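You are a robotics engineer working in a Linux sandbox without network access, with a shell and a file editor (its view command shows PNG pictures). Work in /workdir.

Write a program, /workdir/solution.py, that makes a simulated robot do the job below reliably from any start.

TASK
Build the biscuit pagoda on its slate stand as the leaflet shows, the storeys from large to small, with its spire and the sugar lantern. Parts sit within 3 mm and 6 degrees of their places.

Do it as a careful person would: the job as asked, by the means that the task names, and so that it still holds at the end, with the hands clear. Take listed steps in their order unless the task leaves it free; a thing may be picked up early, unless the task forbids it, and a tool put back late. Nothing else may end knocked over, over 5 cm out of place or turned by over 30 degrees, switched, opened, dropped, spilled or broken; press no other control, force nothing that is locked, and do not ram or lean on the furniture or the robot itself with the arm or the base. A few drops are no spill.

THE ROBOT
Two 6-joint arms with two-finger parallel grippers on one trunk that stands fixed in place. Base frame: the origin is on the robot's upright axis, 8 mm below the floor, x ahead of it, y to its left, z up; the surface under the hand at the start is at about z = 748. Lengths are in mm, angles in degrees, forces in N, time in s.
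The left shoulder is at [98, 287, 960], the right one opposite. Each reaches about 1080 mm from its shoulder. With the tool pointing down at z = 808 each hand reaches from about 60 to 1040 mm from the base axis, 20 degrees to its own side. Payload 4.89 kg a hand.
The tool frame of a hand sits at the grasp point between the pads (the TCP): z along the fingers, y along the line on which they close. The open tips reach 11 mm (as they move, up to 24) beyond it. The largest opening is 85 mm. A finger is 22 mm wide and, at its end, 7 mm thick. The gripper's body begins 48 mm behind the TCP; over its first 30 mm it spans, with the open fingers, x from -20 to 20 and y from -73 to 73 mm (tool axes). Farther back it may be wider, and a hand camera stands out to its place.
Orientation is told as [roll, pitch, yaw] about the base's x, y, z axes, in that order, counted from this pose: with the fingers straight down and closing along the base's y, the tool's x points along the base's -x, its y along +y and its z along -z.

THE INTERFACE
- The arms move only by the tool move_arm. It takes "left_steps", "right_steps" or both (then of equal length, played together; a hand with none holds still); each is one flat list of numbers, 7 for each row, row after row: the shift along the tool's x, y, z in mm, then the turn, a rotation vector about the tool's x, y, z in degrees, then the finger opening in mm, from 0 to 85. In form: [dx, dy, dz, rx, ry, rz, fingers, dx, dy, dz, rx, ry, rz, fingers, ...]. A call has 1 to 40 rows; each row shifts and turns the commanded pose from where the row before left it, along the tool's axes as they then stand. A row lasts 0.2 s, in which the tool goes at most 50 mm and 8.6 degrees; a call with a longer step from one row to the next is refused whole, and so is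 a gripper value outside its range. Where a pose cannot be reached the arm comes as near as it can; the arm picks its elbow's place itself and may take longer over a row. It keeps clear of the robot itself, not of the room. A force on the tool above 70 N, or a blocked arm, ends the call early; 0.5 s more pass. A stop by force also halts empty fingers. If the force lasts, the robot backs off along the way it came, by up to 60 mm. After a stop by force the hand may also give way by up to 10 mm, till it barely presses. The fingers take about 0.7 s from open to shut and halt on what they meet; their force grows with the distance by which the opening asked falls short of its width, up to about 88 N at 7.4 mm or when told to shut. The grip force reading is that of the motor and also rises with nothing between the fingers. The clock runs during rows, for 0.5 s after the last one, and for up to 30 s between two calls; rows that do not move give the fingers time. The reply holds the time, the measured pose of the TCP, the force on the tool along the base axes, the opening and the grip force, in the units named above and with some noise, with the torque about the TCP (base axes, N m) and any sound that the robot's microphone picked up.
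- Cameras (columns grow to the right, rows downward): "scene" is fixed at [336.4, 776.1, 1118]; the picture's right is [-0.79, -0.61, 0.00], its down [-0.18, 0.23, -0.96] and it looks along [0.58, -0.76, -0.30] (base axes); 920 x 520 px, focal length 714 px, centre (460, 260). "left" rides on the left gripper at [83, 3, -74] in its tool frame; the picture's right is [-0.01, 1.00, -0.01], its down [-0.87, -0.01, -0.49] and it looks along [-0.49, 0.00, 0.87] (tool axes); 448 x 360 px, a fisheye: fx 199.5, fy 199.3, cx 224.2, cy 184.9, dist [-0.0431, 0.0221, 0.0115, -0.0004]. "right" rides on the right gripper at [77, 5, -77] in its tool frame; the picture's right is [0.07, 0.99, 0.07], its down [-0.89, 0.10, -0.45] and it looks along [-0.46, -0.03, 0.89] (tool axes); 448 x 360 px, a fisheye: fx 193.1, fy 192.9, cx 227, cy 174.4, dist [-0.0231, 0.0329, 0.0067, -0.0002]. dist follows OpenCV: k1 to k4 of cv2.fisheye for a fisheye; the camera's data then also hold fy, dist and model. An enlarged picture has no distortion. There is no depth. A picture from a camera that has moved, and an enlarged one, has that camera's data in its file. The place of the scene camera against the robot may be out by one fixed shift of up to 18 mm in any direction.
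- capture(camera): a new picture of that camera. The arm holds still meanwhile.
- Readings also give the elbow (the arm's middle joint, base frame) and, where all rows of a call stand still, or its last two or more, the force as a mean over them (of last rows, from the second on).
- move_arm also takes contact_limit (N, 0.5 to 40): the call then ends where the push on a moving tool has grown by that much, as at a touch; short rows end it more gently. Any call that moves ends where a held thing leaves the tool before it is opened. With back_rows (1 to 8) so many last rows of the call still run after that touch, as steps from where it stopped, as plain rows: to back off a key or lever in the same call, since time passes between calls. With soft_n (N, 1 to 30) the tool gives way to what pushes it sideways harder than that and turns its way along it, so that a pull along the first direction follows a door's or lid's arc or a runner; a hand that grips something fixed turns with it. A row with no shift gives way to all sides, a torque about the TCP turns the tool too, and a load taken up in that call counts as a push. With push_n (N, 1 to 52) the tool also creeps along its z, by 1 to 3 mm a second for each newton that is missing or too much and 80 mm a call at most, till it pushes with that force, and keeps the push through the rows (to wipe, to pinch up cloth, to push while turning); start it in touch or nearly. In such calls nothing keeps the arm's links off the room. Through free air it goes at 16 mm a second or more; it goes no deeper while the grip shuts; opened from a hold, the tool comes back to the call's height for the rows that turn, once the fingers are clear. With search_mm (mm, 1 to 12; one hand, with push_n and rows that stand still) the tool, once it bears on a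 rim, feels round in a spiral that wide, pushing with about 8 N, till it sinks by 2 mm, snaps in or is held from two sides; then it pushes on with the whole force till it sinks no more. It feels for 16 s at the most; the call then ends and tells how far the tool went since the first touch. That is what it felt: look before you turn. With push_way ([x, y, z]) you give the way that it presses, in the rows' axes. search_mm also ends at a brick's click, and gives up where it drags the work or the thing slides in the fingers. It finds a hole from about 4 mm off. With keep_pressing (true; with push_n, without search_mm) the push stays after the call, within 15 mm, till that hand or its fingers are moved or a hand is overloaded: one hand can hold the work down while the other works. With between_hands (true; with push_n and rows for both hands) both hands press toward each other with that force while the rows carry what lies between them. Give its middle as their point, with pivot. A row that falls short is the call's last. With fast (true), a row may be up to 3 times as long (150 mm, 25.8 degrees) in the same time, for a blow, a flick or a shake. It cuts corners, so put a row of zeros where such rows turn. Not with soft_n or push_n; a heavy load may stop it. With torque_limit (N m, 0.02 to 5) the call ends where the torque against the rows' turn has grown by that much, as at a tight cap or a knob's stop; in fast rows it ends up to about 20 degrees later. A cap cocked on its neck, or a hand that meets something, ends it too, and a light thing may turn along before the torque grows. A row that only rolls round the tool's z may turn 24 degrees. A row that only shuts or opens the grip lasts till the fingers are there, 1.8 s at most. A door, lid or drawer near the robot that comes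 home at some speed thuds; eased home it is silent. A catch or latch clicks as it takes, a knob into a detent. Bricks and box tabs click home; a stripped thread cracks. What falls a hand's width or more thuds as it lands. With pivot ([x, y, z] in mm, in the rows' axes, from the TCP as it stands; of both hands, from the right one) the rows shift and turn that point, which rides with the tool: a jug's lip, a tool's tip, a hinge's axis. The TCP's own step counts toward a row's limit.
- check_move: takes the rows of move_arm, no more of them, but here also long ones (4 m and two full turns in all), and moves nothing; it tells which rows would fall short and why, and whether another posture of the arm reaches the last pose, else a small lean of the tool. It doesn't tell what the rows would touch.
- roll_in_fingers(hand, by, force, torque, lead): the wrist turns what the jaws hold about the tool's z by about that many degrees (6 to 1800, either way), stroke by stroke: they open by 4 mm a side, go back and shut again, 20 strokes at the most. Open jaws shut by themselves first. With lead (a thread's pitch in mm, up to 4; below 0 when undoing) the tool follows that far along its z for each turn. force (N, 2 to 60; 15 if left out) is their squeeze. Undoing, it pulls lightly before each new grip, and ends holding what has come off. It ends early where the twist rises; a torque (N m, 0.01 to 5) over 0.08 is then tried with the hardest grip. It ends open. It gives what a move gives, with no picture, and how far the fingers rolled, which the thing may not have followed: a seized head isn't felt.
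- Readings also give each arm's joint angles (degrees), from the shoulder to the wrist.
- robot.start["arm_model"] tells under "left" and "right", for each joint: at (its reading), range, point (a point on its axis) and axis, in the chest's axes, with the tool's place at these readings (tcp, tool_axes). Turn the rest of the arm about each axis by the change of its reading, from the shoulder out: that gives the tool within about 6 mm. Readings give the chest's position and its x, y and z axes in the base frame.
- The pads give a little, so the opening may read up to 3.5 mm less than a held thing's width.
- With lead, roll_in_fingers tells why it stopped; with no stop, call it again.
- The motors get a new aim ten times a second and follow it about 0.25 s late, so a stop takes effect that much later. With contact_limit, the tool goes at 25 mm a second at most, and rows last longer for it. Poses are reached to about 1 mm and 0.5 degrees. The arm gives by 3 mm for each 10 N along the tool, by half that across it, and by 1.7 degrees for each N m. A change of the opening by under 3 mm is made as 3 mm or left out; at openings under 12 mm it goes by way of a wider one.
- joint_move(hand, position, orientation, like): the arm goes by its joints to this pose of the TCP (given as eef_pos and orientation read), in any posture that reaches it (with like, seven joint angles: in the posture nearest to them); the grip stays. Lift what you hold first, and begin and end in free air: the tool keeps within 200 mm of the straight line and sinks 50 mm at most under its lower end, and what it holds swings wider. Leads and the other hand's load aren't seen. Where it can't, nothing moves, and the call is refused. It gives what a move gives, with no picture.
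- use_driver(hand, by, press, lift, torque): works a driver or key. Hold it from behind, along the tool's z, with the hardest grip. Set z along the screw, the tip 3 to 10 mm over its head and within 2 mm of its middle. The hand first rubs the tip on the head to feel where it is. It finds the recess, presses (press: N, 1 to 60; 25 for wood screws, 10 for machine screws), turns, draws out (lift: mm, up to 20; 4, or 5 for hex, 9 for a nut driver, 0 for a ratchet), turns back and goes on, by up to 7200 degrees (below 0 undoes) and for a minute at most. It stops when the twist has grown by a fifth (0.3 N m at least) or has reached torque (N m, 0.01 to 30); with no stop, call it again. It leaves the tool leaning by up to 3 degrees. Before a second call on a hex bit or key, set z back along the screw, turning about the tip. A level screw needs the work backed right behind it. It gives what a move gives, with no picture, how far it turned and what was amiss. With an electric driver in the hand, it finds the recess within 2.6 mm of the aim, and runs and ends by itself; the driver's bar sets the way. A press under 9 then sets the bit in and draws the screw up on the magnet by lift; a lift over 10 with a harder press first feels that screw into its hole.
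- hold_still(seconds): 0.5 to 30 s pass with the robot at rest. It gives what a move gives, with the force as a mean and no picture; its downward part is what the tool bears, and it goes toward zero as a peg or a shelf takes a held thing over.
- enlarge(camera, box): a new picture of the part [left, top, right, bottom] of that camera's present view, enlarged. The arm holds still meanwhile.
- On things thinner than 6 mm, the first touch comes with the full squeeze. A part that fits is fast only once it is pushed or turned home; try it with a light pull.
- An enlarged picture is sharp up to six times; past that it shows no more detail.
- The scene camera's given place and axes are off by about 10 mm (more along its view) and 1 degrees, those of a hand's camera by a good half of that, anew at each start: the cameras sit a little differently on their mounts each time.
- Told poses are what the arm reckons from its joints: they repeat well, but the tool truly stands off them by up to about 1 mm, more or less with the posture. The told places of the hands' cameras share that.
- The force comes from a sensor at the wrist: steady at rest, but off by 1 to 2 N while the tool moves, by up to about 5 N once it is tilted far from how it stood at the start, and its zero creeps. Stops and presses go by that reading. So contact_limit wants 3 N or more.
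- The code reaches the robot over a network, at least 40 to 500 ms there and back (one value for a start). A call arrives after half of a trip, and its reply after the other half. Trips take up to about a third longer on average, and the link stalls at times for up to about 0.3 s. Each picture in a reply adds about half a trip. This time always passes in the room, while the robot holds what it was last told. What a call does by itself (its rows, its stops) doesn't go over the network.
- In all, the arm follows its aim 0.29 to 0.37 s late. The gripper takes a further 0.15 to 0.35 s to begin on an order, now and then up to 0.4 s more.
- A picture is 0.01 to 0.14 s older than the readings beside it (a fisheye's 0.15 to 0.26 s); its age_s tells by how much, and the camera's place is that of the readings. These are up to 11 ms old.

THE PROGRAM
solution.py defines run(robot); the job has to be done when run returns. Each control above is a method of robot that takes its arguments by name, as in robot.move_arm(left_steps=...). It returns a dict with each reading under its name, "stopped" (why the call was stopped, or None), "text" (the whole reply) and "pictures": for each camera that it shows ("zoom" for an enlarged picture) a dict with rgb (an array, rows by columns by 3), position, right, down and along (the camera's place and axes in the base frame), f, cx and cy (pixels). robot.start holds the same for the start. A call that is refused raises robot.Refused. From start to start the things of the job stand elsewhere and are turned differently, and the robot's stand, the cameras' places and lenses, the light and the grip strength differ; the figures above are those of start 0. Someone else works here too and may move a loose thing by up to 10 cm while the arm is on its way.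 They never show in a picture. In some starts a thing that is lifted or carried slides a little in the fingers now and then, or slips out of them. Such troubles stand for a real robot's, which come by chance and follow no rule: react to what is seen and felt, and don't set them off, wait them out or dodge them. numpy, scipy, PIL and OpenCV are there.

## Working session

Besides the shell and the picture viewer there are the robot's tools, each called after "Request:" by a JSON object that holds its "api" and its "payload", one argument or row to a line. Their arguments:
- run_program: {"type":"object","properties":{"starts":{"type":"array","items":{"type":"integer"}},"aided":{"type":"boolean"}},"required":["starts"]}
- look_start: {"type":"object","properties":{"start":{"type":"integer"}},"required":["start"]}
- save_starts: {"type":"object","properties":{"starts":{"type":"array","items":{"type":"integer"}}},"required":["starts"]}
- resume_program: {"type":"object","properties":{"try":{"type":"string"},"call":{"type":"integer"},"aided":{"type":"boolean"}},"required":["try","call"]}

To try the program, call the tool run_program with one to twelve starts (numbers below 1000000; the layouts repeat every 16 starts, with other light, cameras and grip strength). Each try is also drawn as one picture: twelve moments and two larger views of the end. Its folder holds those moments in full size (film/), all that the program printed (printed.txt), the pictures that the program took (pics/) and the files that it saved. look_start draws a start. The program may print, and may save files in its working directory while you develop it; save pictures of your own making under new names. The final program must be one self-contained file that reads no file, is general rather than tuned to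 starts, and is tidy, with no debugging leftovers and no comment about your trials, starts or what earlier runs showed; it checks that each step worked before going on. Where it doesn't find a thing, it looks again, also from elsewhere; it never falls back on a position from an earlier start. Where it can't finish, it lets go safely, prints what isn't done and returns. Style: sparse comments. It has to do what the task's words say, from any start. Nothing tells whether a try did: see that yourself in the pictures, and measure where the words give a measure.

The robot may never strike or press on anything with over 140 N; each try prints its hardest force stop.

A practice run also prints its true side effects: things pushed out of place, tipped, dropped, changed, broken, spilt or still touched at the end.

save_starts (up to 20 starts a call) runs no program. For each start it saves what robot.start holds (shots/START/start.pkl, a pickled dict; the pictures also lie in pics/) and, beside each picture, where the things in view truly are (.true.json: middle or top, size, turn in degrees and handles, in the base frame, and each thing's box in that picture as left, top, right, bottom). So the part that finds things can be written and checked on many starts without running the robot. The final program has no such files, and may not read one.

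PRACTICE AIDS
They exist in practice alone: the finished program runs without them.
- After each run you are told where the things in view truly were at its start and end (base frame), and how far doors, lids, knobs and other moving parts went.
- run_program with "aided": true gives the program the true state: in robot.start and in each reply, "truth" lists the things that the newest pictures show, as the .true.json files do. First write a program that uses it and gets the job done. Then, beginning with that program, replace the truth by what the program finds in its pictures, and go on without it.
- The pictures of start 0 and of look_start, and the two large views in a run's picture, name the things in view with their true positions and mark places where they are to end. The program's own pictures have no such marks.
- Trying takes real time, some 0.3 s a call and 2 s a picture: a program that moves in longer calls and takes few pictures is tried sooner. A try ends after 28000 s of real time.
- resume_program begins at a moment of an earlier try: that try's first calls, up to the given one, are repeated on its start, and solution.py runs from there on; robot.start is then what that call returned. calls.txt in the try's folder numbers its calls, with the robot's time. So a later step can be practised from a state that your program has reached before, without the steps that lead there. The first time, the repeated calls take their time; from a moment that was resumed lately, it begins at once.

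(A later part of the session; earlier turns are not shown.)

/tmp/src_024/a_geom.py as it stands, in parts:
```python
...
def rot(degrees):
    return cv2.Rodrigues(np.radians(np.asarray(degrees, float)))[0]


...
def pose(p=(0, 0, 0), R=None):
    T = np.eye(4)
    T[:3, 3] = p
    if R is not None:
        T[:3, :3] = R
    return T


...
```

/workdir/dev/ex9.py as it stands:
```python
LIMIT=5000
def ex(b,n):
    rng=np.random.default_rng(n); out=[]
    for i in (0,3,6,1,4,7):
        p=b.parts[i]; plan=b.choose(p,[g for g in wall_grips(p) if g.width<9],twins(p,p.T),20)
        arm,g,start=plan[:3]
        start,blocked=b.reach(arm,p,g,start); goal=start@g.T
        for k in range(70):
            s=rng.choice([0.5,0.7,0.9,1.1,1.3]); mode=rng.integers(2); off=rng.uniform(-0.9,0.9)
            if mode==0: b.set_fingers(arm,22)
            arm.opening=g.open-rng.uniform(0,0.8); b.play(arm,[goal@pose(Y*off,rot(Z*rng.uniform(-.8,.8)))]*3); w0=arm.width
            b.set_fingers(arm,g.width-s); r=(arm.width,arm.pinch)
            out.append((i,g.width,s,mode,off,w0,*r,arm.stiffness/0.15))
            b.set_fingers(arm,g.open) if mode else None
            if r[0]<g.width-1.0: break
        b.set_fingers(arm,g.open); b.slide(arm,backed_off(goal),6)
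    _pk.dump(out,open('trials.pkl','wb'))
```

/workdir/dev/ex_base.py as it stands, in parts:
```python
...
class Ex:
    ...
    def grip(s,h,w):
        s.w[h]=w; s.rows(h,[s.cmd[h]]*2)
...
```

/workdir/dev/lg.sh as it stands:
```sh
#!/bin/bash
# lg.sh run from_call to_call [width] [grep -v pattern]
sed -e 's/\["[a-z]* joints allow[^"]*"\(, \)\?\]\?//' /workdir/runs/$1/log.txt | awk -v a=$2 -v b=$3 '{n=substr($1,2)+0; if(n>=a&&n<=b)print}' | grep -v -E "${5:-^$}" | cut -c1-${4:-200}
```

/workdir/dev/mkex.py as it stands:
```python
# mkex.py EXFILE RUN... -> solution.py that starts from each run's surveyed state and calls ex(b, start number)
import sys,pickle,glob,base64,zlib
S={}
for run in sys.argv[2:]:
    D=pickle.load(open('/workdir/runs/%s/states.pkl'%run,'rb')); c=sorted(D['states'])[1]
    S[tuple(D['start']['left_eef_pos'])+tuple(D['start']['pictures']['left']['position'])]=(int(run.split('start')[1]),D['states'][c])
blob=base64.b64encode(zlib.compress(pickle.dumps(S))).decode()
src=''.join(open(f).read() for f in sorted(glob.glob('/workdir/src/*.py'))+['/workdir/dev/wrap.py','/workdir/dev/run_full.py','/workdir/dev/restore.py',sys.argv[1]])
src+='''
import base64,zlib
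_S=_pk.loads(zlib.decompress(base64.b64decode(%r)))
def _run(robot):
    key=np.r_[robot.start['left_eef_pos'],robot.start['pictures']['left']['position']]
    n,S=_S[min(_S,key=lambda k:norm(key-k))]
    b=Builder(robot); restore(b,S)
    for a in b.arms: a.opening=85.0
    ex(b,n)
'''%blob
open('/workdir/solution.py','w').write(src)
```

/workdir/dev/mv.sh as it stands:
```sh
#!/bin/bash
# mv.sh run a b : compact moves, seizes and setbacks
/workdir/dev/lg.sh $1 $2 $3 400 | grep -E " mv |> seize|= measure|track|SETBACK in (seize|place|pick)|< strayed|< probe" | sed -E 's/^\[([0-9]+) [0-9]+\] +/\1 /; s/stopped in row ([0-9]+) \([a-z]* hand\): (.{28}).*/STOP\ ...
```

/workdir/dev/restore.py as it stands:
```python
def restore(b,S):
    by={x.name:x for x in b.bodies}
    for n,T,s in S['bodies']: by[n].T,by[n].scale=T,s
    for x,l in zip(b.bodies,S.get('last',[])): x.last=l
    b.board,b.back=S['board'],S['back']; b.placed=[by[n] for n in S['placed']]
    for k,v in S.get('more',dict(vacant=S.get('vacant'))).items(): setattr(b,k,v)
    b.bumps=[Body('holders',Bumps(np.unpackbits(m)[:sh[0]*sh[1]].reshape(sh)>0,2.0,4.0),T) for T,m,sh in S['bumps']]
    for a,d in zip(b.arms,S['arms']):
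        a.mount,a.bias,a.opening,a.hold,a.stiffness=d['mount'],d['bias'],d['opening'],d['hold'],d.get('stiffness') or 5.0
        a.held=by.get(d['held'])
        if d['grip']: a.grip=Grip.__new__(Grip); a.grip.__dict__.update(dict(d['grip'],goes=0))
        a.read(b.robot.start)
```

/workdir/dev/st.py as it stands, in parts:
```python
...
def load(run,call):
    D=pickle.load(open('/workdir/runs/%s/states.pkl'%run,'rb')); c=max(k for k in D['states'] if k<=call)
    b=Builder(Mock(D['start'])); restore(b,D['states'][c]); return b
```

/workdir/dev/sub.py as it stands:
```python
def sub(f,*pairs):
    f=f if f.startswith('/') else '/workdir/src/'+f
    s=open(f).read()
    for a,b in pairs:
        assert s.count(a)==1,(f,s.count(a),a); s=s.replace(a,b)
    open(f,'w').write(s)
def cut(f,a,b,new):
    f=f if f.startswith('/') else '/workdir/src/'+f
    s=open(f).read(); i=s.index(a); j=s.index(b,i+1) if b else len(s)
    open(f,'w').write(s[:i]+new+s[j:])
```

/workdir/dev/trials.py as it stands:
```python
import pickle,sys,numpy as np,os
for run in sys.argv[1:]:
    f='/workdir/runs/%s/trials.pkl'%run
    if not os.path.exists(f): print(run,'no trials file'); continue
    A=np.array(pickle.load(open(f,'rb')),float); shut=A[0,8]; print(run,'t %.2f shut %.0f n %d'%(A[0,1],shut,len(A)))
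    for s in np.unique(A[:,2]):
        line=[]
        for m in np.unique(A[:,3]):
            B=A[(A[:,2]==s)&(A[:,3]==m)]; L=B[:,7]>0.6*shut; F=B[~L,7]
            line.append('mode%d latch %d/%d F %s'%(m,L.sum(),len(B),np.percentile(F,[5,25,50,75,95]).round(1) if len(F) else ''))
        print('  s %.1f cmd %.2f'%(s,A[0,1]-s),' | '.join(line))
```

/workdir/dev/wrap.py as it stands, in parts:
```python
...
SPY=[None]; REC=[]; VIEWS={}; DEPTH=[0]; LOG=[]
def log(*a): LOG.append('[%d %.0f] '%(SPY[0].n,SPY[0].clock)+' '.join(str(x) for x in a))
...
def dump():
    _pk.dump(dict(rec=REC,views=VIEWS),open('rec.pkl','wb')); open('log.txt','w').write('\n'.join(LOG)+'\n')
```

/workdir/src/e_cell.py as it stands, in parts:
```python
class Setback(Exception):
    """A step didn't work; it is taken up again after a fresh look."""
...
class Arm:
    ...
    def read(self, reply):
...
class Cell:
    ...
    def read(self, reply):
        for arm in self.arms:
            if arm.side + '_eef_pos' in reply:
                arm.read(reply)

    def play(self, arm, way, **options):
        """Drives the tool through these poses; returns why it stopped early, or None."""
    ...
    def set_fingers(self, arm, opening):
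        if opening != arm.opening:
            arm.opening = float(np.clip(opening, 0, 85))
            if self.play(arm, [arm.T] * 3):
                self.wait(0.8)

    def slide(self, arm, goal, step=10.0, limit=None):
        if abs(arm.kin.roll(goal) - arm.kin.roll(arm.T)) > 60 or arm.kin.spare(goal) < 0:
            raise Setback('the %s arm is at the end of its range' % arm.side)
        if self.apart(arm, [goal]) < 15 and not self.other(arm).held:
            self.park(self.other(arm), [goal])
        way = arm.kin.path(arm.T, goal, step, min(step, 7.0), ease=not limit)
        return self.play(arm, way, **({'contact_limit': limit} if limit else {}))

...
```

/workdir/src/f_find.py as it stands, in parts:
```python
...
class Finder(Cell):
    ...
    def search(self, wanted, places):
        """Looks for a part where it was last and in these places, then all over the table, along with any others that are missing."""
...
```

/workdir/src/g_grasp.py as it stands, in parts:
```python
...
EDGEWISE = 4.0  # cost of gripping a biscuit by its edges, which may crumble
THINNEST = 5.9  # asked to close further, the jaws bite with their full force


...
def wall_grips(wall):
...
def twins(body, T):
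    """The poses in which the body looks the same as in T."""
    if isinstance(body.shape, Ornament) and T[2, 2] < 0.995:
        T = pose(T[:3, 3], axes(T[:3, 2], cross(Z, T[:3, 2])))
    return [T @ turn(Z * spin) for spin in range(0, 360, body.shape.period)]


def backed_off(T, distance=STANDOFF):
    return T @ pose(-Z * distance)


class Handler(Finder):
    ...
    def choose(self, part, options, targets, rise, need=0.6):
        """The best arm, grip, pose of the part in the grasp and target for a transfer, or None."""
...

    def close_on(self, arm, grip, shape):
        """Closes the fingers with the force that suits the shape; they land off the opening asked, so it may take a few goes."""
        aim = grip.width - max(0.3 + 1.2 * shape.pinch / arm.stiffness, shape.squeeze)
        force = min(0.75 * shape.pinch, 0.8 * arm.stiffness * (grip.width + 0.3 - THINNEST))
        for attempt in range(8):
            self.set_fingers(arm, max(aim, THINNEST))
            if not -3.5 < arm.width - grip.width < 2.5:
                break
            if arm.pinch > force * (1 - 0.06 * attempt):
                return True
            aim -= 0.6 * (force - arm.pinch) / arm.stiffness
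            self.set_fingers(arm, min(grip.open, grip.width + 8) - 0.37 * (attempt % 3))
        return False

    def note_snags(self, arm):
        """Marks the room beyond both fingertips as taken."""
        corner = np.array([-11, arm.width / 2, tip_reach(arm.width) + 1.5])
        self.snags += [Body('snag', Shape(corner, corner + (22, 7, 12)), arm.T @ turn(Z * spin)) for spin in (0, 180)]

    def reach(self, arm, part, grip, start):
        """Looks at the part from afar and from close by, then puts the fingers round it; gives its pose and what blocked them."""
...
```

```bash
cd /workdir; python - <<'E'
import pickle,numpy as np,re
np.set_printoptions(precision=2,suppress=True,linewidth=200)
for run in ('032_start28','032_start26','032_start46'):
    A=np.array(pickle.load(open('runs/%s/trials.pkl'%run,'rb')),float); shut=A[0,8]
    L=A[:,7]>0.6*shut
    print(run)
    for k in np.where(L&(A[:,2]<1.0))[0]: print('  ',k,A[k,[0,2,3,4,5,6,7]],'prev',A[k-1,[2,7]])
    for nm,col in (('|off|',np.abs(A[:,4])),('w0',A[:,5])):
        M=A[:,2]>1; q=np.percentile(col[M],[0,33,66,100]); print('  ',nm,q,[ '%d/%d'%(L[M&(col>=a)&(col<=b)].sum(),(M&(col>=a)&(col<=b)).sum()) for a,b in zip(q,q[1:])])
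# 72 from log
import collections
by=collections.defaultdict(list); prev=None
for l in open('runs/032_start72/log.txt'):
    m=re.search(r' mv (\w) (\d+) .* w ([\d.]+) ([\d.-]+) ([\d.-]+)',l)
    if m and float(m[3])<8: by[m[3]].append(float(m[5]))
for k in sorted(by): print(k,sorted(by[k]))
E
dev/mv.sh 032_start28 20 40 120
```

```text
032_start28
   7 [ 0.    0.5   1.    0.87 13.2   6.4  17.2 ] prev [0.7 3.1]
   72 [ 3.    0.9   0.    0.76 14.8   6.4  18.4 ] prev [0.5 0.2]
   92 [ 3.    0.9   0.    0.29 14.    6.4  18.7 ] prev [ 1.3 19.5]
   109 [ 3.    0.9   0.    0.69 14.    6.4  19.  ] prev [0.5 0. ]
   138 [ 3.    0.9   1.    0.63 14.8   6.4  18.8 ] prev [ 1.3 19.2]
   189 [ 6.    0.5   1.   -0.88 14.4   6.4  16.7 ] prev [1.3 3. ]
   210 [ 1.    0.9   1.   -0.53 14.    6.4  18.6 ] prev [1.1 3.4]
   270 [ 1.    0.9   0.   -0.78 14.    6.4  18.7 ] prev [ 1.3 20. ]
   271 [ 1.    0.9   0.   -0.61 14.    6.4  19.  ] prev [ 0.9 18.7]
   376 [ 7.    0.5   1.   -0.58 14.4   6.4  16.5 ] prev [0.5 3.2]
   |off| [0.   0.27 0.57 0.88] ['20/57', '10/56', '11/58']
   w0 [13.2 14.4 14.4 14.8] ['26/154', '0/105', '15/122']
032_start26
   15 [ 0.   0.9  1.  -0.9 15.2  6.4 65.5] prev [ 1.3 11.4]
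   |off| [0.   0.31 0.55 0.89] ['1/52', '6/51', '1/54']
   w0 [13.6 14.4 14.8 15.2] ['4/102', '1/107', '4/55']
032_start46
   56 [ 4.    0.7   0.   -0.54 14.4   4.3  68.6 ] prev [0.9 7.5]
   |off| [0.04 0.26 0.62 0.88] ['1/7', '2/7', '2/7']
   w0 [13.7 14.4 14.4 15.2] ['3/17', '1/11', '3/15']
5.6 [1.9, 2.0, 2.0, 2.1, 2.1, 2.2, 2.2, 2.2, 2.3, 2.3, 2.4, 2.4, 2.4, 2.5, 2.5, 2.5, 2.6, 2.6, 2.6, 2.6, 2.7, 2.7, 2.7, 2.7, 2.7, 2.7, 2.8, 2.8, 3.2, 18.2, 18.8, 19.0, 19.0, 19.6]
5.8 [1.8, 1.9, 2.0, 2.0, 2.0, 2.0, 2.2, 2.3, 2.3, 2.3, 2.3, 2.3, 2.4, 2.4, 2.5, 2.5, 2.6, 2.6, 2.6, 2.7, 2.8, 2.9, 2.9, 3.0, 3.1, 3.1, 3.2, 3.2]
6.0 [0.6, 2.0, 2.1, 2.1, 2.3, 2.4, 2.4, 2.5, 2.5, 2.6, 2.6, 2.7, 2.8, 2.8, 2.8, 2.8, 2.8, 2.9, 3.1, 17.5]
6.2 [0.2, 1.6, 1.9, 2.1, 2.2, 2.2, 2.2, 2.2, 2.3, 2.3, 2.3, 2.3, 2.3, 2.3, 2.4, 2.4, 2.4, 2.4, 2.4, 2.4, 2.5, 2.6, 2.6, 2.6, 2.6, 2.7, 2.7, 2.8, 2.8, 2.9, 3.0, 3.2, 3.6]
6.4 [0.5, 0.7, 1.8, 2.0, 2.1, 2.3, 2.4, 2.4, 2.4, 2.4, 2.4, 2.5, 2.6, 2.6, 2.8, 2.8, 2.8, 2.9, 2.9, 2.9, 3.0, 3.1, 3.2, 3.3, 3.3]
20 mv l 3 [930.5,435.2,816.7] [0.4,0.0,84.2] F [0.6,-0.8,0.1] w 13.8 14.4 0.1 
21 mv l 3 [930.5,435.2,816.8] [0.4,0.0,84.2] F [0.8,-0.5,0.0] w 5.4 6.4 3.3 
22 mv l 3 [930.4,435.2,816.8] [0.4,0.0,84.2] F [0.6,-0.6,-0.3] w 14.5 14.4 0.2 
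23 mv l 3 [930.5,435.2,816.8] [0.4,0.0,84.2] F [0.6,-0.7,-0.2] w 22.0 22.4 0.1 
24 mv l 3 [929.1,434.9,816.7] [0.0,0.0,84.6] F [0.3,-0.9,0.0] w 14.1 14.4 0.1 
25 mv l 3 [929.3,434.9,816.8] [0.0,0.0,84.6] F [1.0,-0.5,0.4] w 5.6 6.4 3.6 
26 mv l 3 [929.3,434.9,816.7] [0.0,0.0,84.6] F [0.3,-0.5,0.5] w 22.0 22.4 0.1 
27 mv l 3 [929.6,434.9,816.9] [0.3,0.1,83.7] F [-0.1,-0.1,0.7] w 14.4 14.4 0.1 
28 mv l 3 [929.5,434.9,817.0] [0.3,0.0,83.7] F [0.2,-0.4,0.7] w 5.2 6.4 3.9 
29 mv l 3 [929.5,434.9,817.0] [0.3,0.1,83.7] F [0.3,-0.3,0.5] w 22.0 22.4 0.1 
30 mv l 3 [929.5,434.9,816.9] [0.3,0.1,84.2] F [0.0,-0.7,0.2] w 14.2 14.4 0.1 
31 mv l 3 [929.5,434.9,817.0] [0.3,0.1,84.2] F [0.5,-0.4,0.3] w 5.8 6.4 3.1 
32 mv l 3 [928.5,434.7,815.9] [0.4,-0.4,83.2] F [-0.3,0.1,0.0] w 13.8 13.2 0.0 
33 mv l 3 [928.8,434.6,815.8] [0.3,-0.4,83.2] F [1.5,-0.3,-0.1] w 6.0 6.4 17.2 
34 mv l 3 [928.8,434.6,815.8] [0.3,-0.4,83.2] F [0.4,-0.2,0.1] w 14.5 14.0 0.0 
35 mv l 3 [928.8,434.7,815.7] [0.4,-0.4,83.2] F [0.6,0.0,0.1] w 22.0 22.0 0.1 
36 mv l 3 [929.9,434.8,816.7] [0.2,0.1,83.7] F [-0.5,0.4,0.3] w 14.4 14.0 0.0 
37 mv l 3 [930.0,434.8,816.7] [0.2,0.1,83.7] F [0.0,0.3,0.4] w 5.2 6.4 4.1 
38 mv l 3 [930.0,434.8,816.7] [0.2,0.1,83.7] F [-0.2,0.5,0.1] w 13.8 13.2 0.1 
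39 mv l 3 [930.0,434.8,816.7] [0.2,0.1,83.7] F [-0.3,0.3,0.1] w 5.2 6.4 3.4 
40 mv l 3 [930.0,434.8,816.7] [0.2,0.1,83.7] F [-0.1,0.2,0.3] w 14.5 14.4 0.0 
```

```bash
cd /workdir; python - <<'E'
import pickle,numpy as np,re,collections
for run in ('032_start28','032_start26','032_start46','032_start72'):
    by=collections.defaultdict(list); prev=None; T=[]
    for l in open('runs/%s/log.txt'%run):
        m=re.search(r' mv (\w) (\d+) .* w ([\d.]+) ([\d.-]+) ([\d.-]+)',l)
        if not m: continue
        c,w,F=map(float,m.group(3,4,5))
        if c<8 and prev[0]>8: T.append((prev[1],c,F))
        prev=(c,w)
    T=np.array(T); top=T[:,2].max(); print(run)
    for w in np.unique(T[:,0]):
        out=[]
        for a,b in ((0,5.55),(5.55,5.85),(5.85,6.1),(6.1,9)):
            B=T[(T[:,0]==w)&(T[:,1]>a)&(T[:,1]<=b)]; L=B[:,2]>0.55*top
            out.append('%d/%d F%.1f'%(L.sum(),len(B),np.median(B[~L,2]) if (~L).any() else -1))
        print('  w0',w,' | '.join(out))
E
```

```text
032_start28
  w0 13.2 0/6 F3.2 | 0/5 F3.0 | 1/5 F0.1 | 0/0 F-1.0
  w0 13.6 4/19 F3.1 | 0/17 F2.9 | 0/9 F2.2 | 0/0 F-1.0
  w0 14.0 22/24 F4.0 | 5/25 F1.1 | 0/10 F0.5 | 0/0 F-1.0
  w0 14.4 0/105 F3.2 | 0/110 F3.1 | 2/46 F0.1 | 0/0 F-1.0
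  w0 14.8 15/17 F1.6 | 2/17 F1.4 | 0/5 F1.6 | 0/0 F-1.0
032_start26
  w0 13.6 0/0 F-1.0 | 0/1 F6.4 | 0/4 F5.7 | 0/1 F4.2
  w0 14.0 3/12 F1.8 | 1/11 F0.7 | 0/27 F1.8 | 0/15 F1.6
  w0 14.4 0/43 F10.6 | 0/35 F9.6 | 0/73 F0.1 | 0/30 F0.1
  w0 14.8 1/18 F5.9 | 0/11 F5.1 | 0/28 F5.2 | 0/17 F4.0
  w0 15.2 2/15 F11.1 | 1/11 F0.9 | 1/21 F1.4 | 0/11 F1.1
032_start46
  w0 13.7 0/1 F7.2 | 0/1 F8.7 | 0/4 F8.4 | 0/0 F-1.0
  w0 14.0 2/5 F15.0 | 0/2 F0.8 | 0/3 F2.0 | 0/0 F-1.0
  w0 14.4 1/11 F13.2 | 0/10 F10.8 | 1/15 F0.9 | 0/0 F-1.0
  w0 14.8 0/2 F6.3 | 0/3 F5.5 | 0/1 F5.4 | 0/0 F-1.0
  w0 15.2 2/2 F-1.0 | 0/0 F-1.0 | 0/1 F2.9 | 0/0 F-1.0
032_start72
  w0 13.6 0/0 F-1.0 | 0/9 F2.9 | 0/1 F2.5 | 0/2 F2.5
  w0 13.9 0/0 F-1.0 | 2/2 F-1.0 | 0/0 F-1.0 | 0/1 F0.2
  w0 14.5 0/0 F-1.0 | 0/1 F3.2 | 0/1 F0.6 | 0/0 F-1.0
  w0 14.8 0/0 F-1.0 | 3/50 F2.4 | 0/17 F2.6 | 0/53 F2.4
  w0 15.1 0/0 F-1.0 | 0/0 F-1.0 | 1/1 F-1.0 | 0/2 F0.6
```

```bash
cd /workdir && python - <<'E'
import pickle,numpy as np,collections
for run in ('032_start28','032_start26'):
    A=np.array(pickle.load(open('runs/%s/trials.pkl'%run,'rb')),float); print(run,A[0,1])
    for w in np.unique(A[:,5]):
        out=[]
        for s in np.unique(A[:,2]):
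            F=np.sort(A[(A[:,5]==w)&(A[:,2]==s),7]); q=1 if '28' in run else 2
            c=collections.Counter('X' if f>0.6*A[0,8] else int(round(f/q)*q) for f in F)
            out.append('%.2f: '%(A[0,1]-s)+' '.join('%sx%d'%kv for kv in c.items()))
        print('  w0',w,' | '.join(out))
E
```

```text
032_start28 6.549724777071843
  w0 13.2 6.05: 0x4 Xx1 | 5.85: 0x1 3x1 | 5.65: 3x2 4x1 | 5.45: 3x3 4x1 | 5.25: 3x2
  w0 13.6 6.05: 0x3 1x1 2x2 3x3 | 5.85: 3x7 4x1 | 5.65: 1x1 2x1 3x6 4x1 | 5.45: 3x9 Xx2 | 5.25: 2x1 3x5 Xx2
  w0 14.0 6.05: 0x6 1x4 | 5.85: 0x1 1x8 2x2 | 5.65: 1x6 2x3 Xx5 | 5.45: Xx13 | 5.25: 4x2 Xx9
  w0 14.4 6.05: 0x29 2x1 3x13 4x1 Xx2 | 5.85: 0x10 2x1 3x34 4x11 | 5.65: 2x4 3x41 4x9 | 5.45: 2x3 3x46 4x10 | 5.25: 2x1 3x29 4x16
  w0 14.8 6.05: 1x2 2x3 | 5.85: 0x1 1x2 2x4 | 5.65: 1x6 2x2 Xx2 | 5.45: 1x1 2x1 Xx4 | 5.25: Xx11
032_start26 6.845979722487174
  w0 13.6 6.35: 4x1 | 6.15: 4x1 6x1 | 5.95: 6x1 8x1 | 5.75: 6x1 | 5.55: 
  w0 14.0 6.35: 0x6 2x5 4x4 | 6.15: 0x5 2x5 4x3 6x1 | 5.95: 0x5 2x7 4x1 | 5.75: 0x6 2x3 4x1 Xx1 | 5.55: 0x3 2x5 14x1 Xx3
  w0 14.4 6.35: 0x29 2x1 | 6.15: 0x27 8x5 10x1 12x2 | 5.95: 0x21 6x1 8x8 10x8 | 5.75: 0x3 2x1 6x1 8x7 10x14 12x7 14x2 | 5.55: 0x1 8x5 10x20 12x9 14x8
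  w0 14.8 6.35: 0x2 2x4 4x5 6x4 8x2 | 6.15: 0x2 2x1 4x4 6x3 8x1 10x1 | 5.95: 2x5 4x2 6x8 8x1 | 5.75: 4x5 6x4 8x1 10x1 | 5.55: 0x2 2x1 4x5 6x5 8x2 10x2 Xx1
  w0 15.2 6.35: 0x5 2x6 | 6.15: 0x5 2x4 | 5.95: 0x4 2x5 4x2 Xx1 | 5.75: 0x7 2x2 14x1 Xx1 | 5.55: 2x5 10x1 12x5 14x2 Xx2
```

```bash
cd /workdir && cat > /tmp/fa.py <<'E'
import re,glob,numpy as np,collections,pickle
D=[]
for f in sorted(glob.glob('/workdir/runs/0[23]*/log.txt')):
    run=f.split('/')[-2]; prev={}
    for l in open(f):
        m=re.search(r' mv (\w) (\d+) .* w ([\d.]+) ([\d.-]+) ([\d.-]+)',l)
        if not m: continue
        h,c,w,F=m[1],float(m[3]),float(m[4]),float(m[5])
        if h in prev and prev[h][0]!=c: D.append((run,h,*prev[h],c,w,F))
        prev[h]=(c,w,F)
pickle.dump(D,open('/tmp/fa.pkl','wb'))
free=[d for d in D if d[4]<0.4 and d[7]<0.4 and 8<d[5]<84]
print(len(free))
A=np.array([d[2:] for d in free])
for nm,M in (('from85',A[:,0]==85),('close',(A[:,0]<85)&(A[:,3]<A[:,0])),('open',(A[:,3]>A[:,0]))):
    B=A[M]; print(nm,len(B),'err',np.percentile(B[:,4]-B[:,3],[1,10,25,50,75,90,99]).round(2))
    for what,x in (('move',B[:,4]-B[:,1]),('abs',B[:,4])):
        ps=np.arange(0.7,2.6,0.002); r=np.abs(np.exp(2j*np.pi*x[:,None]/ps).mean(0)); print('   ',what,ps[r.argmax()].round(3),r.max().round(2))
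by=collections.defaultdict(list)
for d in free:
    if d[2]==85 and d[0][:3] in('024','031'): by[d[0][9:],d[1]].append((d[5],d[6]))
for k,v in by.items():
    if k[1]=='l': print(k,' '.join('%.1f>%.1f(%d)'%(*a,n) for a,n in sorted(collections.Counter(v).items())))
E
python /tmp/fa.py; head -c 400 runs/019_start{3,4,5,9}/printed.txt | grep shut
```

```text
1645
from85 426 err [-0.6  -0.4  -0.2   0.    0.3   0.5   0.87]
    move 2.434 0.42
    abs 2.438 0.42
close 738 err [-0.6 -0.4 -0.1  0.1  0.4  0.6  1. ]
    move 0.996 0.77
    abs 2.598 0.6
open 481 err [-0.52 -0.4  -0.1   0.    0.4   0.4   0.6 ]
    move 1.002 0.63
    abs 2.532 0.65
('17', 'l') 14.9>14.4(1) 14.9>14.8(5) 39.6>39.6(1) 61.2>61.2(1)
('20', 'l') 14.8>14.4(9) 14.8>14.8(2) 14.8>15.2(1) 39.1>39.2(1) 39.2>38.8(1) 39.2>39.6(2) 60.3>60.4(1) 60.5>61.2(1)
('22', 'l') 14.8>14.4(1) 14.8>14.7(3) 14.8>15.2(2) 29.3>30.1(1) 60.1>60.0(1)
('3', 'l') 14.7>14.4(2) 14.7>14.8(3) 14.7>15.1(1) 29.1>29.2(1) 59.5>59.0(1) 59.5>60.1(1)
('32', 'l') 14.6>14.8(3) 14.6>15.2(3) 28.9>29.1(1) 59.1>58.9(1) 59.1>59.2(1)
('34', 'l') 14.5>14.3(1) 14.5>15.0(4) 58.3>58.5(1) 71.5>71.1(1)
('39', 'l') 14.6>14.1(1) 14.6>14.5(2) 14.6>14.7(1) 14.6>15.1(2) 38.4>38.9(3) 59.2>59.2(1)
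('46', 'l') 14.6>14.0(1) 14.6>14.4(3) 14.6>14.8(2) 28.9>28.9(1)
('72', 'l') 14.9>14.5(2) 14.9>14.8(2) 14.9>15.1(2) 29.6>29.9(1)
('19', 'l') 14.7>14.4(3) 14.7>14.8(2) 14.7>15.2(1) 29.1>29.2(1) 59.5>59.2(2)
('21', 'l') 14.7>14.4(3) 14.7>14.7(1) 14.7>15.4(2) 59.5>59.2(1)
('25', 'l') 14.5>14.0(2) 14.5>14.4(3) 14.5>14.8(1) 58.2>58.4(1)
('26', 'l') 14.8>14.4(1) 14.8>14.8(2) 14.8>15.2(3)
('28', 'l') 14.5>14.0(4) 14.5>14.4(2) 28.7>29.3(1) 58.6>58.4(1)
('31', 'l') 14.5>14.1(1) 14.5>14.4(2) 14.5>14.8(3) 28.6>28.3(1) 58.2>58.0(1) 58.2>58.3(1)
('45', 'l') 14.5>14.1(2) 14.5>14.4(2) 14.5>14.8(1) 58.2>58.5(1) 71.3>71.1(1)
('59', 'l') 14.9>14.4(2) 14.9>14.8(3) 14.9>15.2(1)
('75', 'l') 14.9>14.5(1) 14.9>14.8(4) 14.9>15.1(1) 61.2>61.2(1)
shut 29 s 0.954 0.0 0.0 0.6 0.5 0.7 -0.8 0.2 0.7 -0.2 
shut 34 s 0.974 0.0 0.2 0.5 0.4 0.7 -0.8 0.2 0.7 -0.1 
shut 23 s 0.957 0.0 0.0 0.6 0.5 0.7 -0.8 0.2 0.7 -0.2 
shut 64 s 0.929 0.0 0.2 0.5 0.4 0.7 -0.8 0.2 0.7 -0.1 
```

```bash
cd /workdir && cat > /tmp/fb.py <<'E'
import pickle,numpy as np,collections
D=pickle.load(open('/tmp/fa.pkl','rb'))
import re,glob
shut={}
for f in glob.glob('/workdir/runs/0[23]*/log.txt'):
    for l in open(f).readlines()[:8]:
        m=re.search(r' mv l .* w 0.0 ([\d.-]+) ([\d.-]+)',l)
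        if m: shut[f.split('/')[-2][9:]]=float(m[2])
by=collections.defaultdict(list)
for d in D:
    if d[5]==5.9 and d[0][:3]!='032' and d[6]>4 and not (d[6]<6.1 and d[7]<2): by[round(d[3],1)].append(d[7]/shut[d[0][9:]])
for k in sorted(by):
    v=np.array(by[k]); print(k,len(v),'X',(v>0.6).sum(),np.percentile(v[v<.6],[5,25,50,75,95]).round(2))
A=np.array(pickle.load(open('/workdir/runs/032_start46/trials.pkl','rb')),float); np.set_printoptions(precision=2,suppress=True)
print(A[A[:,7]>40][:,[0,2,3,4,5,6,7]])
E
python /tmp/fb.py; python dev/summ.py 031_start20 | cut -c1-330; grep -n "w 5.9 6.0 1.1" runs/031_start20/log.txt | head -1 | cut -c1-20
```

```text
13.6 1 X 0 [0.14 0.14 0.14 0.14 0.14]
13.7 3 X 0 [0.1 0.1 0.1 0.1 0.1]
14.0 10 X 0 [0.   0.01 0.02 0.02 0.04]
14.1 7 X 0 [0.   0.   0.03 0.04 0.06]
14.3 6 X 0 [0.18 0.22 0.25 0.26 0.27]
14.4 92 X 0 [0.   0.12 0.15 0.17 0.22]
14.5 16 X 0 [0.   0.15 0.17 0.18 0.2 ]
14.7 19 X 0 [0.06 0.1  0.11 0.12 0.13]
14.8 81 X 0 [0.07 0.11 0.13 0.15 0.17]
15.0 8 X 0 [0.06 0.08 0.12 0.15 0.17]
15.1 11 X 2 [0.03 0.03 0.05 0.07 0.08]
15.2 20 X 1 [0.   0.02 0.03 0.05 0.06]
15.3 2 X 0 [0. 0. 0. 0. 0.]
15.4 2 X 0 [0.05 0.05 0.05 0.05 0.06]
15.6 1 X 0 [0.16 0.16 0.16 0.16 0.16]
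[[ 0.    1.3   1.   -0.62 15.2   4.3  78.9 ]
 [ 3.    1.1   1.   -0.26 14.    4.7  75.6 ]
 [ 6.    1.1   0.   -0.26 14.    4.7  76.  ]
 [ 1.    1.1   1.   -0.88 14.4   4.3  75.  ]
 [ 4.    0.7   0.   -0.54 14.4   4.3  68.6 ]
 [ 7.    1.3   1.   -0.68 15.2   4.3  76.9 ]]
031_start20 L:lwu@217 F7 m3 p1(0.1) T 0.5/0.3 | L:lwd@268 F8 m3 p3(0.3) T 0.4/0.2 | R:lr@341 F22 m3 p1(-0.2) T 0.5/0.2 | L:mwu@402 F7 m3 p1(0.0) T 0.5/0.2 | L:mwd@454 F8 m3 p3(0.7) T 0.3/0.3 | R:mr@534 F17 m3 p1(-0.2) T 0.3/0.3 | L:swu@594 F1,0,0,0,0,0,0,4 m3 p1(-0.1) T 0.7/0.3 | L:swd@667 F0,4 m3 p3(0.4) T 0.6/0.4 | L:sr@750 F1
825:[609 1163]  mv l
```

```bash
cd /workdir && dev/mv.sh 031_start20 600 628 125
```

```text
600 mv l 17 [921.9,276.1,850.7] [0.5,-14.9,-100.4] F [-1.1,0.1,0.8] w 14.8 14.4 0.0 
602 R95 track small wall,slot up [598,602] q 0.92 [919.85 260.78 779.24] [-0.19 0.09 79.97] moved 0.21 0.40
603 mv l 6 5 [921.7,271.8,828.8] [0.5,-14.9,-100.3] F [-1.1,0.7,0.8] w 14.8 14.4 0.1 
604 mv l 15 5 [920.0,264.8,800.8] [0.2,-15.4,-100.2] F [-0.9,-0.2,0.7] w 14.8 14.4 0.0 
605 mv l 3 [920.9,264.0,802.0] [0.2,-15.4,-100.2] F [-0.8,0.2,0.7] w 14.8 14.4 0.0 
606 mv l 3 [920.9,264.1,802.0] [0.2,-15.4,-100.2] F [-0.8,0.2,0.5] w 14.8 14.4 0.0 
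607 mv l 3 [919.4,264.1,801.8] [0.2,-15.4,-100.2] F [-0.7,0.0,0.4] w 14.8 14.4 0.0 
608 mv l 3 [920.9,264.1,801.9] [0.2,-15.4,-100.2] F [-0.7,-0.1,0.3] w 14.8 14.4 0.0 
609 mv l 3 [920.6,264.4,802.2] [-0.2,-15.1,-100.1] F [-0.9,-0.1,1.0] w 5.9 6.0 1.1 
610 mv l 3 [920.6,264.4,802.2] [-0.2,-15.1,-100.1] F [-1.1,-0.2,0.6] w 14.8 14.8 0.1 
611 mv l 3 [920.6,264.4,802.2] [-0.2,-15.1,-100.1] F [-0.9,-0.1,0.9] w 5.9 6.0 0.5 
612 mv l 3 [920.6,264.4,802.2] [-0.2,-15.1,-100.1] F [-0.9,-0.4,0.6] w 14.4 14.0 0.1 
613 mv l 3 [920.6,264.4,802.2] [-0.2,-15.1,-100.1] F [-1.0,0.0,0.7] w 5.9 6.0 0.0 
614 mv l 3 [920.6,264.4,802.2] [-0.2,-15.1,-100.1] F [-1.0,0.0,0.8] w 14.1 14.0 0.0 
615 mv l 3 [920.6,264.4,802.2] [-0.2,-15.1,-100.1] F [-0.8,0.0,0.4] w 5.9 6.0 0.1 
616 mv l 3 [920.6,264.4,802.2] [-0.2,-15.1,-100.1] F [-0.9,-0.1,0.9] w 14.8 15.2 0.1 
617 mv l 3 [920.6,264.4,802.2] [-0.2,-15.1,-100.1] F [-0.8,-0.2,0.4] w 5.9 6.0 0.1 
618 mv l 3 [920.6,264.4,802.2] [-0.2,-15.1,-100.1] F [-0.6,-0.1,0.6] w 14.4 14.0 0.1 
619 mv l 3 [920.6,264.4,802.2] [-0.2,-15.1,-100.1] F [-1.1,0.1,0.5] w 5.9 6.4 0.1 
620 mv l 3 [920.6,264.4,802.2] [-0.2,-15.1,-100.1] F [-0.8,-0.2,0.6] w 14.1 14.4 0.0 
621 mv l 3 [920.6,264.4,802.2] [-0.2,-15.1,-100.1] F [-0.9,-0.1,0.4] w 5.9 6.4 0.0 
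622 mv l 3 [920.6,264.4,802.2] [-0.2,-15.1,-100.1] F [-0.7,-0.2,0.8] w 14.8 14.4 0.1 
623 mv l 3 [920.6,264.4,802.2] [-0.2,-15.1,-100.1] F [-0.6,0.0,0.7] w 5.9 6.0 3.6 
624 mv l 7 15 [920.3,264.2,821.9] [-0.2,-15.1,-100.1] F [-0.6,-0.2,0.3] w 5.9 6.0 3.6 
626 R96 track slate stand [626] q 0.78 [874.41 64.85 769.14] [-0.08 0.29 98.59] moved 1.31 0.34
627 mv l 21 [875.5,70.7,964.1] [-0.3,-15.3,-81.2] F [-0.4,0.4,0.8] w 5.9 6.0 3.8 
```

```bash
cd /workdir && cat > /tmp/e.py <<'E'
exec(open('/workdir/dev/sub.py').read())
sub('g_grasp.py',("THINNEST = 5.9  # asked to close further, the jaws bite with their full force\n",
"READY, STROKE = 14.6, 8.72  # the jaws close in steps; off this stroke, the last one may bite a thin biscuit with full force\n"))
cut('g_grasp.py','    def close_on(','    def note_snags(','''    def make_ready(self, arm):
        """Brings the opening to where the stroke for a wall's faces begins."""
        for attempt in range(12):
            if abs(arm.width - READY) < 0.35:
                return
            self.set_fingers(arm, READY + 3.6 + 0.3 * (attempt % 4))
            self.set_fingers(arm, READY)
        raise Setback('the %s fingers do not open as asked' % arm.side)

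    def close_on(self, arm, grip, shape):
        """Closes the fingers with the force that suits the shape; they land off the opening asked, so it may take a few goes."""
        aim = grip.width - max(0.3 + 1.2 * shape.pinch / arm.stiffness, shape.squeeze)
        force = min(0.75 * shape.pinch, 0.7 * arm.stiffness * (grip.width + 0.3 - READY + STROKE))
        for attempt in range(8):
            if grip.width < 8:
                self.make_ready(arm)
                aim = arm.width - STROKE
            self.set_fingers(arm, aim)
            if not -3.5 < arm.width - grip.width < 2.5:
                break
            if arm.pinch > force * (1 - 0.06 * attempt):
                return True
            aim -= 0.6 * (force - arm.pinch) / arm.stiffness
            self.set_fingers(arm, min(grip.open, grip.width + 8) - 0.37 * (attempt % 3))
        return False

''')
E
python /tmp/e.py; cat > dev/ex9.py <<'E'
LIMIT=5000
def ex(b,n):
    rng=np.random.default_rng(n); out=[]
    for i in (0,3,6,1,4,7):
        p=b.parts[i]; plan=b.choose(p,[g for g in wall_grips(p) if g.width<9],twins(p,p.T),20)
        if not plan: continue
        arm,g,start=plan[:3]
        start,blocked=b.reach(arm,p,g,start); goal=start@g.T
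        for k in range(45):
            mode=rng.integers(2); off=rng.uniform(-0.9,0.9); s=rng.choice([8.55,8.72,8.9])
            if mode==0: b.set_fingers(arm,rng.uniform(22,30))
            arm.opening=g.open-rng.uniform(0,0.4); b.play(arm,[goal@pose(Y*off,rot(Z*rng.uniform(-.8,.8)))]*3)
            c=SPY[0].n; b.make_ready(arm); w0=arm.width; c=SPY[0].n-c
            b.set_fingers(arm,w0-s); r=(arm.width,arm.pinch)
            out.append((i,g.width,s,mode,off,w0,*r,arm.stiffness/0.15,c))
            if r[0]<g.width-1.2: break
        b.set_fingers(arm,g.open); b.slide(arm,backed_off(goal),6)
        _pk.dump(out,open('trials.pkl','wb'))
E
python dev/mkex.py dev/ex9.py 031_start59 031_start25 024_start22 024_start46
```

```text
(no output)
```

Request:
{"api": "run_program", "payload": {
  "starts": [59,25,22,46],
  "aided": true
}}

```text
start 59: the program ran to its end; ended at 1005 s after 633 calls; force stops 0; side effects: none; picture: runs/033_start59/film.png
truly, at the start (base frame, mm): slate pagoda stand middle [794.0, 67.0, 770.0], turned -171.0 degrees; large wall biscuit middle [781.0, 382.0, 793.0], turned 6.0 degrees; large chocolate roof middle [930.0, -164.0, 771.0], turned -177.0 degrees; large wall biscuit middle [930.0, 209.0, 793.0], turned 6.0 degrees; middle wall biscuit middle [919.0, 302.0, 793.0], turned 6.0 degrees; small wall biscuit middle [909.0, 396.0, 793.0], turned 6.0 degrees; middle chocolate roof middle [916.0, -324.0, 771.0], turned -87.0 degrees; small wall biscuit middle [792.0, 288.0, 793.0], turned 6.0 degrees; small chocolate roof middle [784.0, -171.0, 771.0], turned 154.0 degrees; middle wall biscuit middle [802.0, 195.0, 793.0], turned 6.0 degrees; gilded chocolate spire middle [773.0, -400.0, 797.0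], turned 71.0 degrees; sugar lantern middle [653.0, -222.0, 760.0], turned 91.0 degrees; biscuit holder middle [856.0, 295.0, 765.0], turned -174.0 degrees; ornament holder middle [773.0, -333.0, 766.0], turned -92.0 degrees
truly, at the end (base frame, mm): slate pagoda stand middle [794.0, 67.0, 770.0], turned -171.0 degrees; large wall biscuit middle [782.0, 381.0, 793.0], turned 6.0 degrees; large chocolate roof middle [930.0, -164.0, 771.0], turned -177.0 degrees; large wall biscuit middle [931.0, 209.0, 793.0], turned 6.0 degrees; middle wall biscuit middle [919.0, 302.0, 793.0], turned 6.0 degrees; small wall biscuit middle [909.0, 395.0, 793.0], turned 6.0 degrees; middle chocolate roof middle [916.0, -324.0, 771.0], turned -87.0 degrees; small wall biscuit middle [791.0, 287.0, 793.0], turned 6.0 degrees; small chocolate roof middle [784.0, -171.0, 771.0], turned 154.0 degrees; middle wall biscuit middle [802.0, 194.0, 793.0], turned 6.0 degrees; gilded chocolate spire middle [773.0, -400.0, 797.0], turned 71.0 degrees; sugar lantern middle [653.0, -222.0, 760.0], turned 91.0 degrees; biscuit holder middle [856.0, 295.0, 765.0], turned -174.0 degrees; white prep board middle [859.0, 14.0, 752.0], turned -92.0 degrees; ornament holder middle [773.0, -333.0, 766.0], turned -92.0 degrees
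calls 633 clock 1005.4 cpu 5

start 25: the program crashed; ended at 337 s after 170 calls; force stops 0; side effects: the hand isn't clear of pagoda walla; picture: runs/033_start25/film.png
truly, at the start (base frame, mm): slate pagoda stand middle [838.0, 58.0, 768.0], turned -92.0 degrees; large wall biscuit middle [938.0, 404.0, 790.0], turned -98.0 degrees; large chocolate roof middle [952.0, -116.0, 769.0], turned -117.0 degrees; large wall biscuit middle [747.0, 309.0, 790.0], turned -98.0 degrees; middle wall biscuit middle [834.0, 297.0, 790.0], turned -98.0 degrees; small wall biscuit middle [921.0, 284.0, 790.0], turned -98.0 degrees; middle chocolate roof middle [949.0, -279.0, 769.0], turned 79.0 degrees; small wall biscuit middle [851.0, 416.0, 790.0], turned -98.0 degrees; small chocolate roof middle [765.0, -153.0, 769.0], turned -96.0 degrees; middle wall biscuit middle [763.0, 428.0, 790.0], turned -98.0 degrees; gilded chocolate spire middle [821.0, -202.0, 794.0], turned 88.0 degrees; sugar lantern middle [783.0, -346.0, 792.0], turned 99.0 degrees; ornament holder middle [757.0, -297.0, 765.0], turned -91.0 degrees; biscuit holder middle [842.0, 356.0, 764.0], turned 82.0 degrees; white prep board middle [860.0, 69.0, 751.0], turned -89.0 degrees
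truly, at the end (base frame, mm): slate pagoda stand middle [838.0, 58.0, 768.0], turned -92.0 degrees; large wall biscuit middle [938.0, 404.0, 790.0], turned -98.0 degrees; large chocolate roof middle [952.0, -116.0, 769.0], turned -117.0 degrees; large wall biscuit middle [747.0, 308.0, 790.0], turned -98.0 degrees; middle wall biscuit middle [834.0, 297.0, 790.0], turned -98.0 degrees; small wall biscuit middle [922.0, 285.0, 790.0], turned -98.0 degrees; middle chocolate roof middle [949.0, -279.0, 769.0], turned 79.0 degrees; small wall biscuit middle [851.0, 416.0, 790.0], turned -98.0 degrees; small chocolate roof middle [765.0, -153.0, 769.0], turned -96.0 degrees; middle wall biscuit middle [764.0, 428.0, 790.0], turned -98.0 degrees; gilded chocolate spire middle [821.0, -202.0, 794.0], turned 88.0 degrees; sugar lantern middle [783.0, -346.0, 792.0], turned 99.0 degrees; biscuit holder middle [843.0, 356.0, 764.0], turned 82.0 degrees; wooden assortment lid middle [883.0, 426.0, 518.0], turned 0.0 degrees; ornament holder middle [757.0, -297.0, 765.0], turned -91.0 degrees; white prep board middle [860.0, 69.0, 751.0], turned -89.0 degrees
calls 170 clock 337.2 cpu 2
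Traceback (most recent call last):
  File "solution.py", line 2266, in run
    try: _run(SPY[0])
         ~~~~^^^^^^^^
  File "solution.py", line 2308, in _run
    ex(b,n)
    ~~^^^^^
  File "solution.py", line 2294, in ex
    c=SPY[0].n; b.make_ready(arm); w0=arm.width; c=SPY[0].n-c
                ~~~~~~~~~~~~^^^^^
  File "solution.py", line 1686, in make_ready
    raise Setback('the %s fingers do not open as asked' % arm.side)
<run_path>.Setback: the left fingers do not open as asked

start 22: the program crashed; ended at 381 s after 212 calls; force stops 0; side effects: the hand isn't clear of pagoda walla; picture: runs/033_start22/film.png
truly, at the start (base frame, mm): slate pagoda stand middle [811.0, 144.0, 772.0], turned -33.0 degrees; large wall biscuit middle [741.0, 348.0, 794.0], turned 55.0 degrees; large chocolate roof middle [921.0, -104.0, 773.0], turned 99.0 degrees; large wall biscuit middle [965.0, 347.0, 794.0], turned 55.0 degrees; middle wall biscuit middle [889.0, 399.0, 794.0], turned 55.0 degrees; small wall biscuit middle [813.0, 452.0, 794.0], turned 55.0 degrees; middle chocolate roof middle [919.0, -255.0, 773.0], turned 177.0 degrees; small wall biscuit middle [817.0, 295.0, 794.0], turned 55.0 degrees; small chocolate roof middle [756.0, -86.0, 773.0], turned -87.0 degrees; middle wall biscuit middle [894.0, 243.0, 794.0], turned 55.0 degrees; gilded chocolate spire middle [682.0, -265.0, 799.0], turned -35.0 degrees; sugar lantern middle [710.0, -384.0, 781.0], turned 129.0 degrees; ornament holder middle [768.0, -225.0, 768.0], turned -92.0 degrees; biscuit holder middle [853.0, 347.0, 767.0], turned -125.0 degrees
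truly, at the end (base frame, mm): slate pagoda stand middle [811.0, 144.0, 772.0], turned -33.0 degrees; large wall biscuit middle [742.0, 348.0, 794.0], turned 55.0 degrees; large chocolate roof middle [921.0, -104.0, 773.0], turned 99.0 degrees; large wall biscuit middle [966.0, 347.0, 794.0], turned 56.0 degrees; middle wall biscuit middle [890.0, 399.0, 794.0], turned 55.0 degrees; small wall biscuit middle [814.0, 452.0, 794.0], turned 55.0 degrees; middle chocolate roof middle [919.0, -255.0, 773.0], turned 177.0 degrees; small wall biscuit middle [818.0, 295.0, 794.0], turned 55.0 degrees; small chocolate roof middle [756.0, -86.0, 773.0], turned -87.0 degrees; middle wall biscuit middle [895.0, 243.0, 794.0], turned 55.0 degrees; gilded chocolate spire middle [682.0, -265.0, 799.0], turned -35.0 degrees; sugar lantern middle [710.0, -384.0, 781.0], turned 129.0 degrees; biscuit holder middle [854.0, 347.0, 767.0], turned -125.0 degrees; white prep board middle [854.0, 105.0, 754.0], turned -92.0 degrees; ornament holder middle [768.0, -225.0, 768.0], turned -92.0 degrees; leaflet middle [1177.0, -8.0, 881.0], turned -84.0 degrees
calls 212 clock 380.7 cpu 2
Traceback (most recent call last):
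  File "solution.py", line 2266, in run
    try: _run(SPY[0])
         ~~~~^^^^^^^^
  File "solution.py", line 2308, in _run
    ex(b,n)
    ~~^^^^^
  File "solution.py", line 2294, in ex
    c=SPY[0].n; b.make_ready(arm); w0=arm.width; c=SPY[0].n-c
                ~~~~~~~~~~~~^^^^^
  File "solution.py", line 1686, in make_ready
    raise Setback('the %s fingers do not open as asked' % arm.side)
<run_path>.Setback: the left fingers do not open as asked

start 46: the program ran to its end; ended at 764 s after 438 calls; force stops 0; side effects: none; picture: runs/033_start46/film.png
truly, at the start (base frame, mm): slate pagoda stand middle [732.0, 31.0, 769.0], turned -151.0 degrees; large wall biscuit middle [752.0, 282.0, 790.0], turned 76.0 degrees; large chocolate roof middle [936.0, -159.0, 769.0], turned 178.0 degrees; large wall biscuit middle [956.0, 358.0, 790.0], turned 76.0 degrees; middle wall biscuit middle [869.0, 380.0, 790.0], turned 77.0 degrees; small wall biscuit middle [782.0, 401.0, 790.0], turned 76.0 degrees; middle chocolate roof middle [935.0, -293.0, 769.0], turned 86.0 degrees; small wall biscuit middle [840.0, 260.0, 790.0], turned 76.0 degrees; small chocolate roof middle [761.0, -153.0, 769.0], turned -66.0 degrees; middle wall biscuit middle [927.0, 239.0, 790.0], turned 76.0 degrees; gilded chocolate spire middle [634.0, -211.0, 753.0], turned 94.0 degrees; sugar lantern middle [654.0, -260.0, 760.0], turned -91.0 degrees; biscuit holder middle [854.0, 320.0, 764.0], turned -104.0 degrees; ornament holder middle [778.0, -299.0, 765.0], turned -89.0 degrees
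truly, at the end (base frame, mm): slate pagoda stand middle [732.0, 31.0, 769.0], turned -151.0 degrees; large wall biscuit middle [753.0, 281.0, 790.0], turned 77.0 degrees; large chocolate roof middle [936.0, -159.0, 769.0], turned 178.0 degrees; large wall biscuit middle [957.0, 358.0, 790.0], turned 76.0 degrees; middle wall biscuit middle [869.0, 380.0, 790.0], turned 78.0 degrees; small wall biscuit middle [782.0, 401.0, 790.0], turned 77.0 degrees; middle chocolate roof middle [935.0, -293.0, 769.0], turned 86.0 degrees; small wall biscuit middle [840.0, 260.0, 790.0], turned 76.0 degrees; small chocolate roof middle [761.0, -153.0, 769.0], turned -66.0 degrees; middle wall biscuit middle [927.0, 239.0, 790.0], turned 76.0 degrees; gilded chocolate spire middle [634.0, -211.0, 753.0], turned 94.0 degrees; sugar lantern middle [653.0, -260.0, 758.0], turned -89.0 degrees; biscuit holder middle [855.0, 320.0, 764.0], turned -104.0 degrees; white prep board middle [847.0, 53.0, 751.0], turned -89.0 degrees; leaflet middle [1152.0, 106.0, 878.0], turned -87.0 degrees; ornament holder middle [778.0, -299.0, 765.0], turned -89.0 degrees
calls 438 clock 763.7 cpu 4
```

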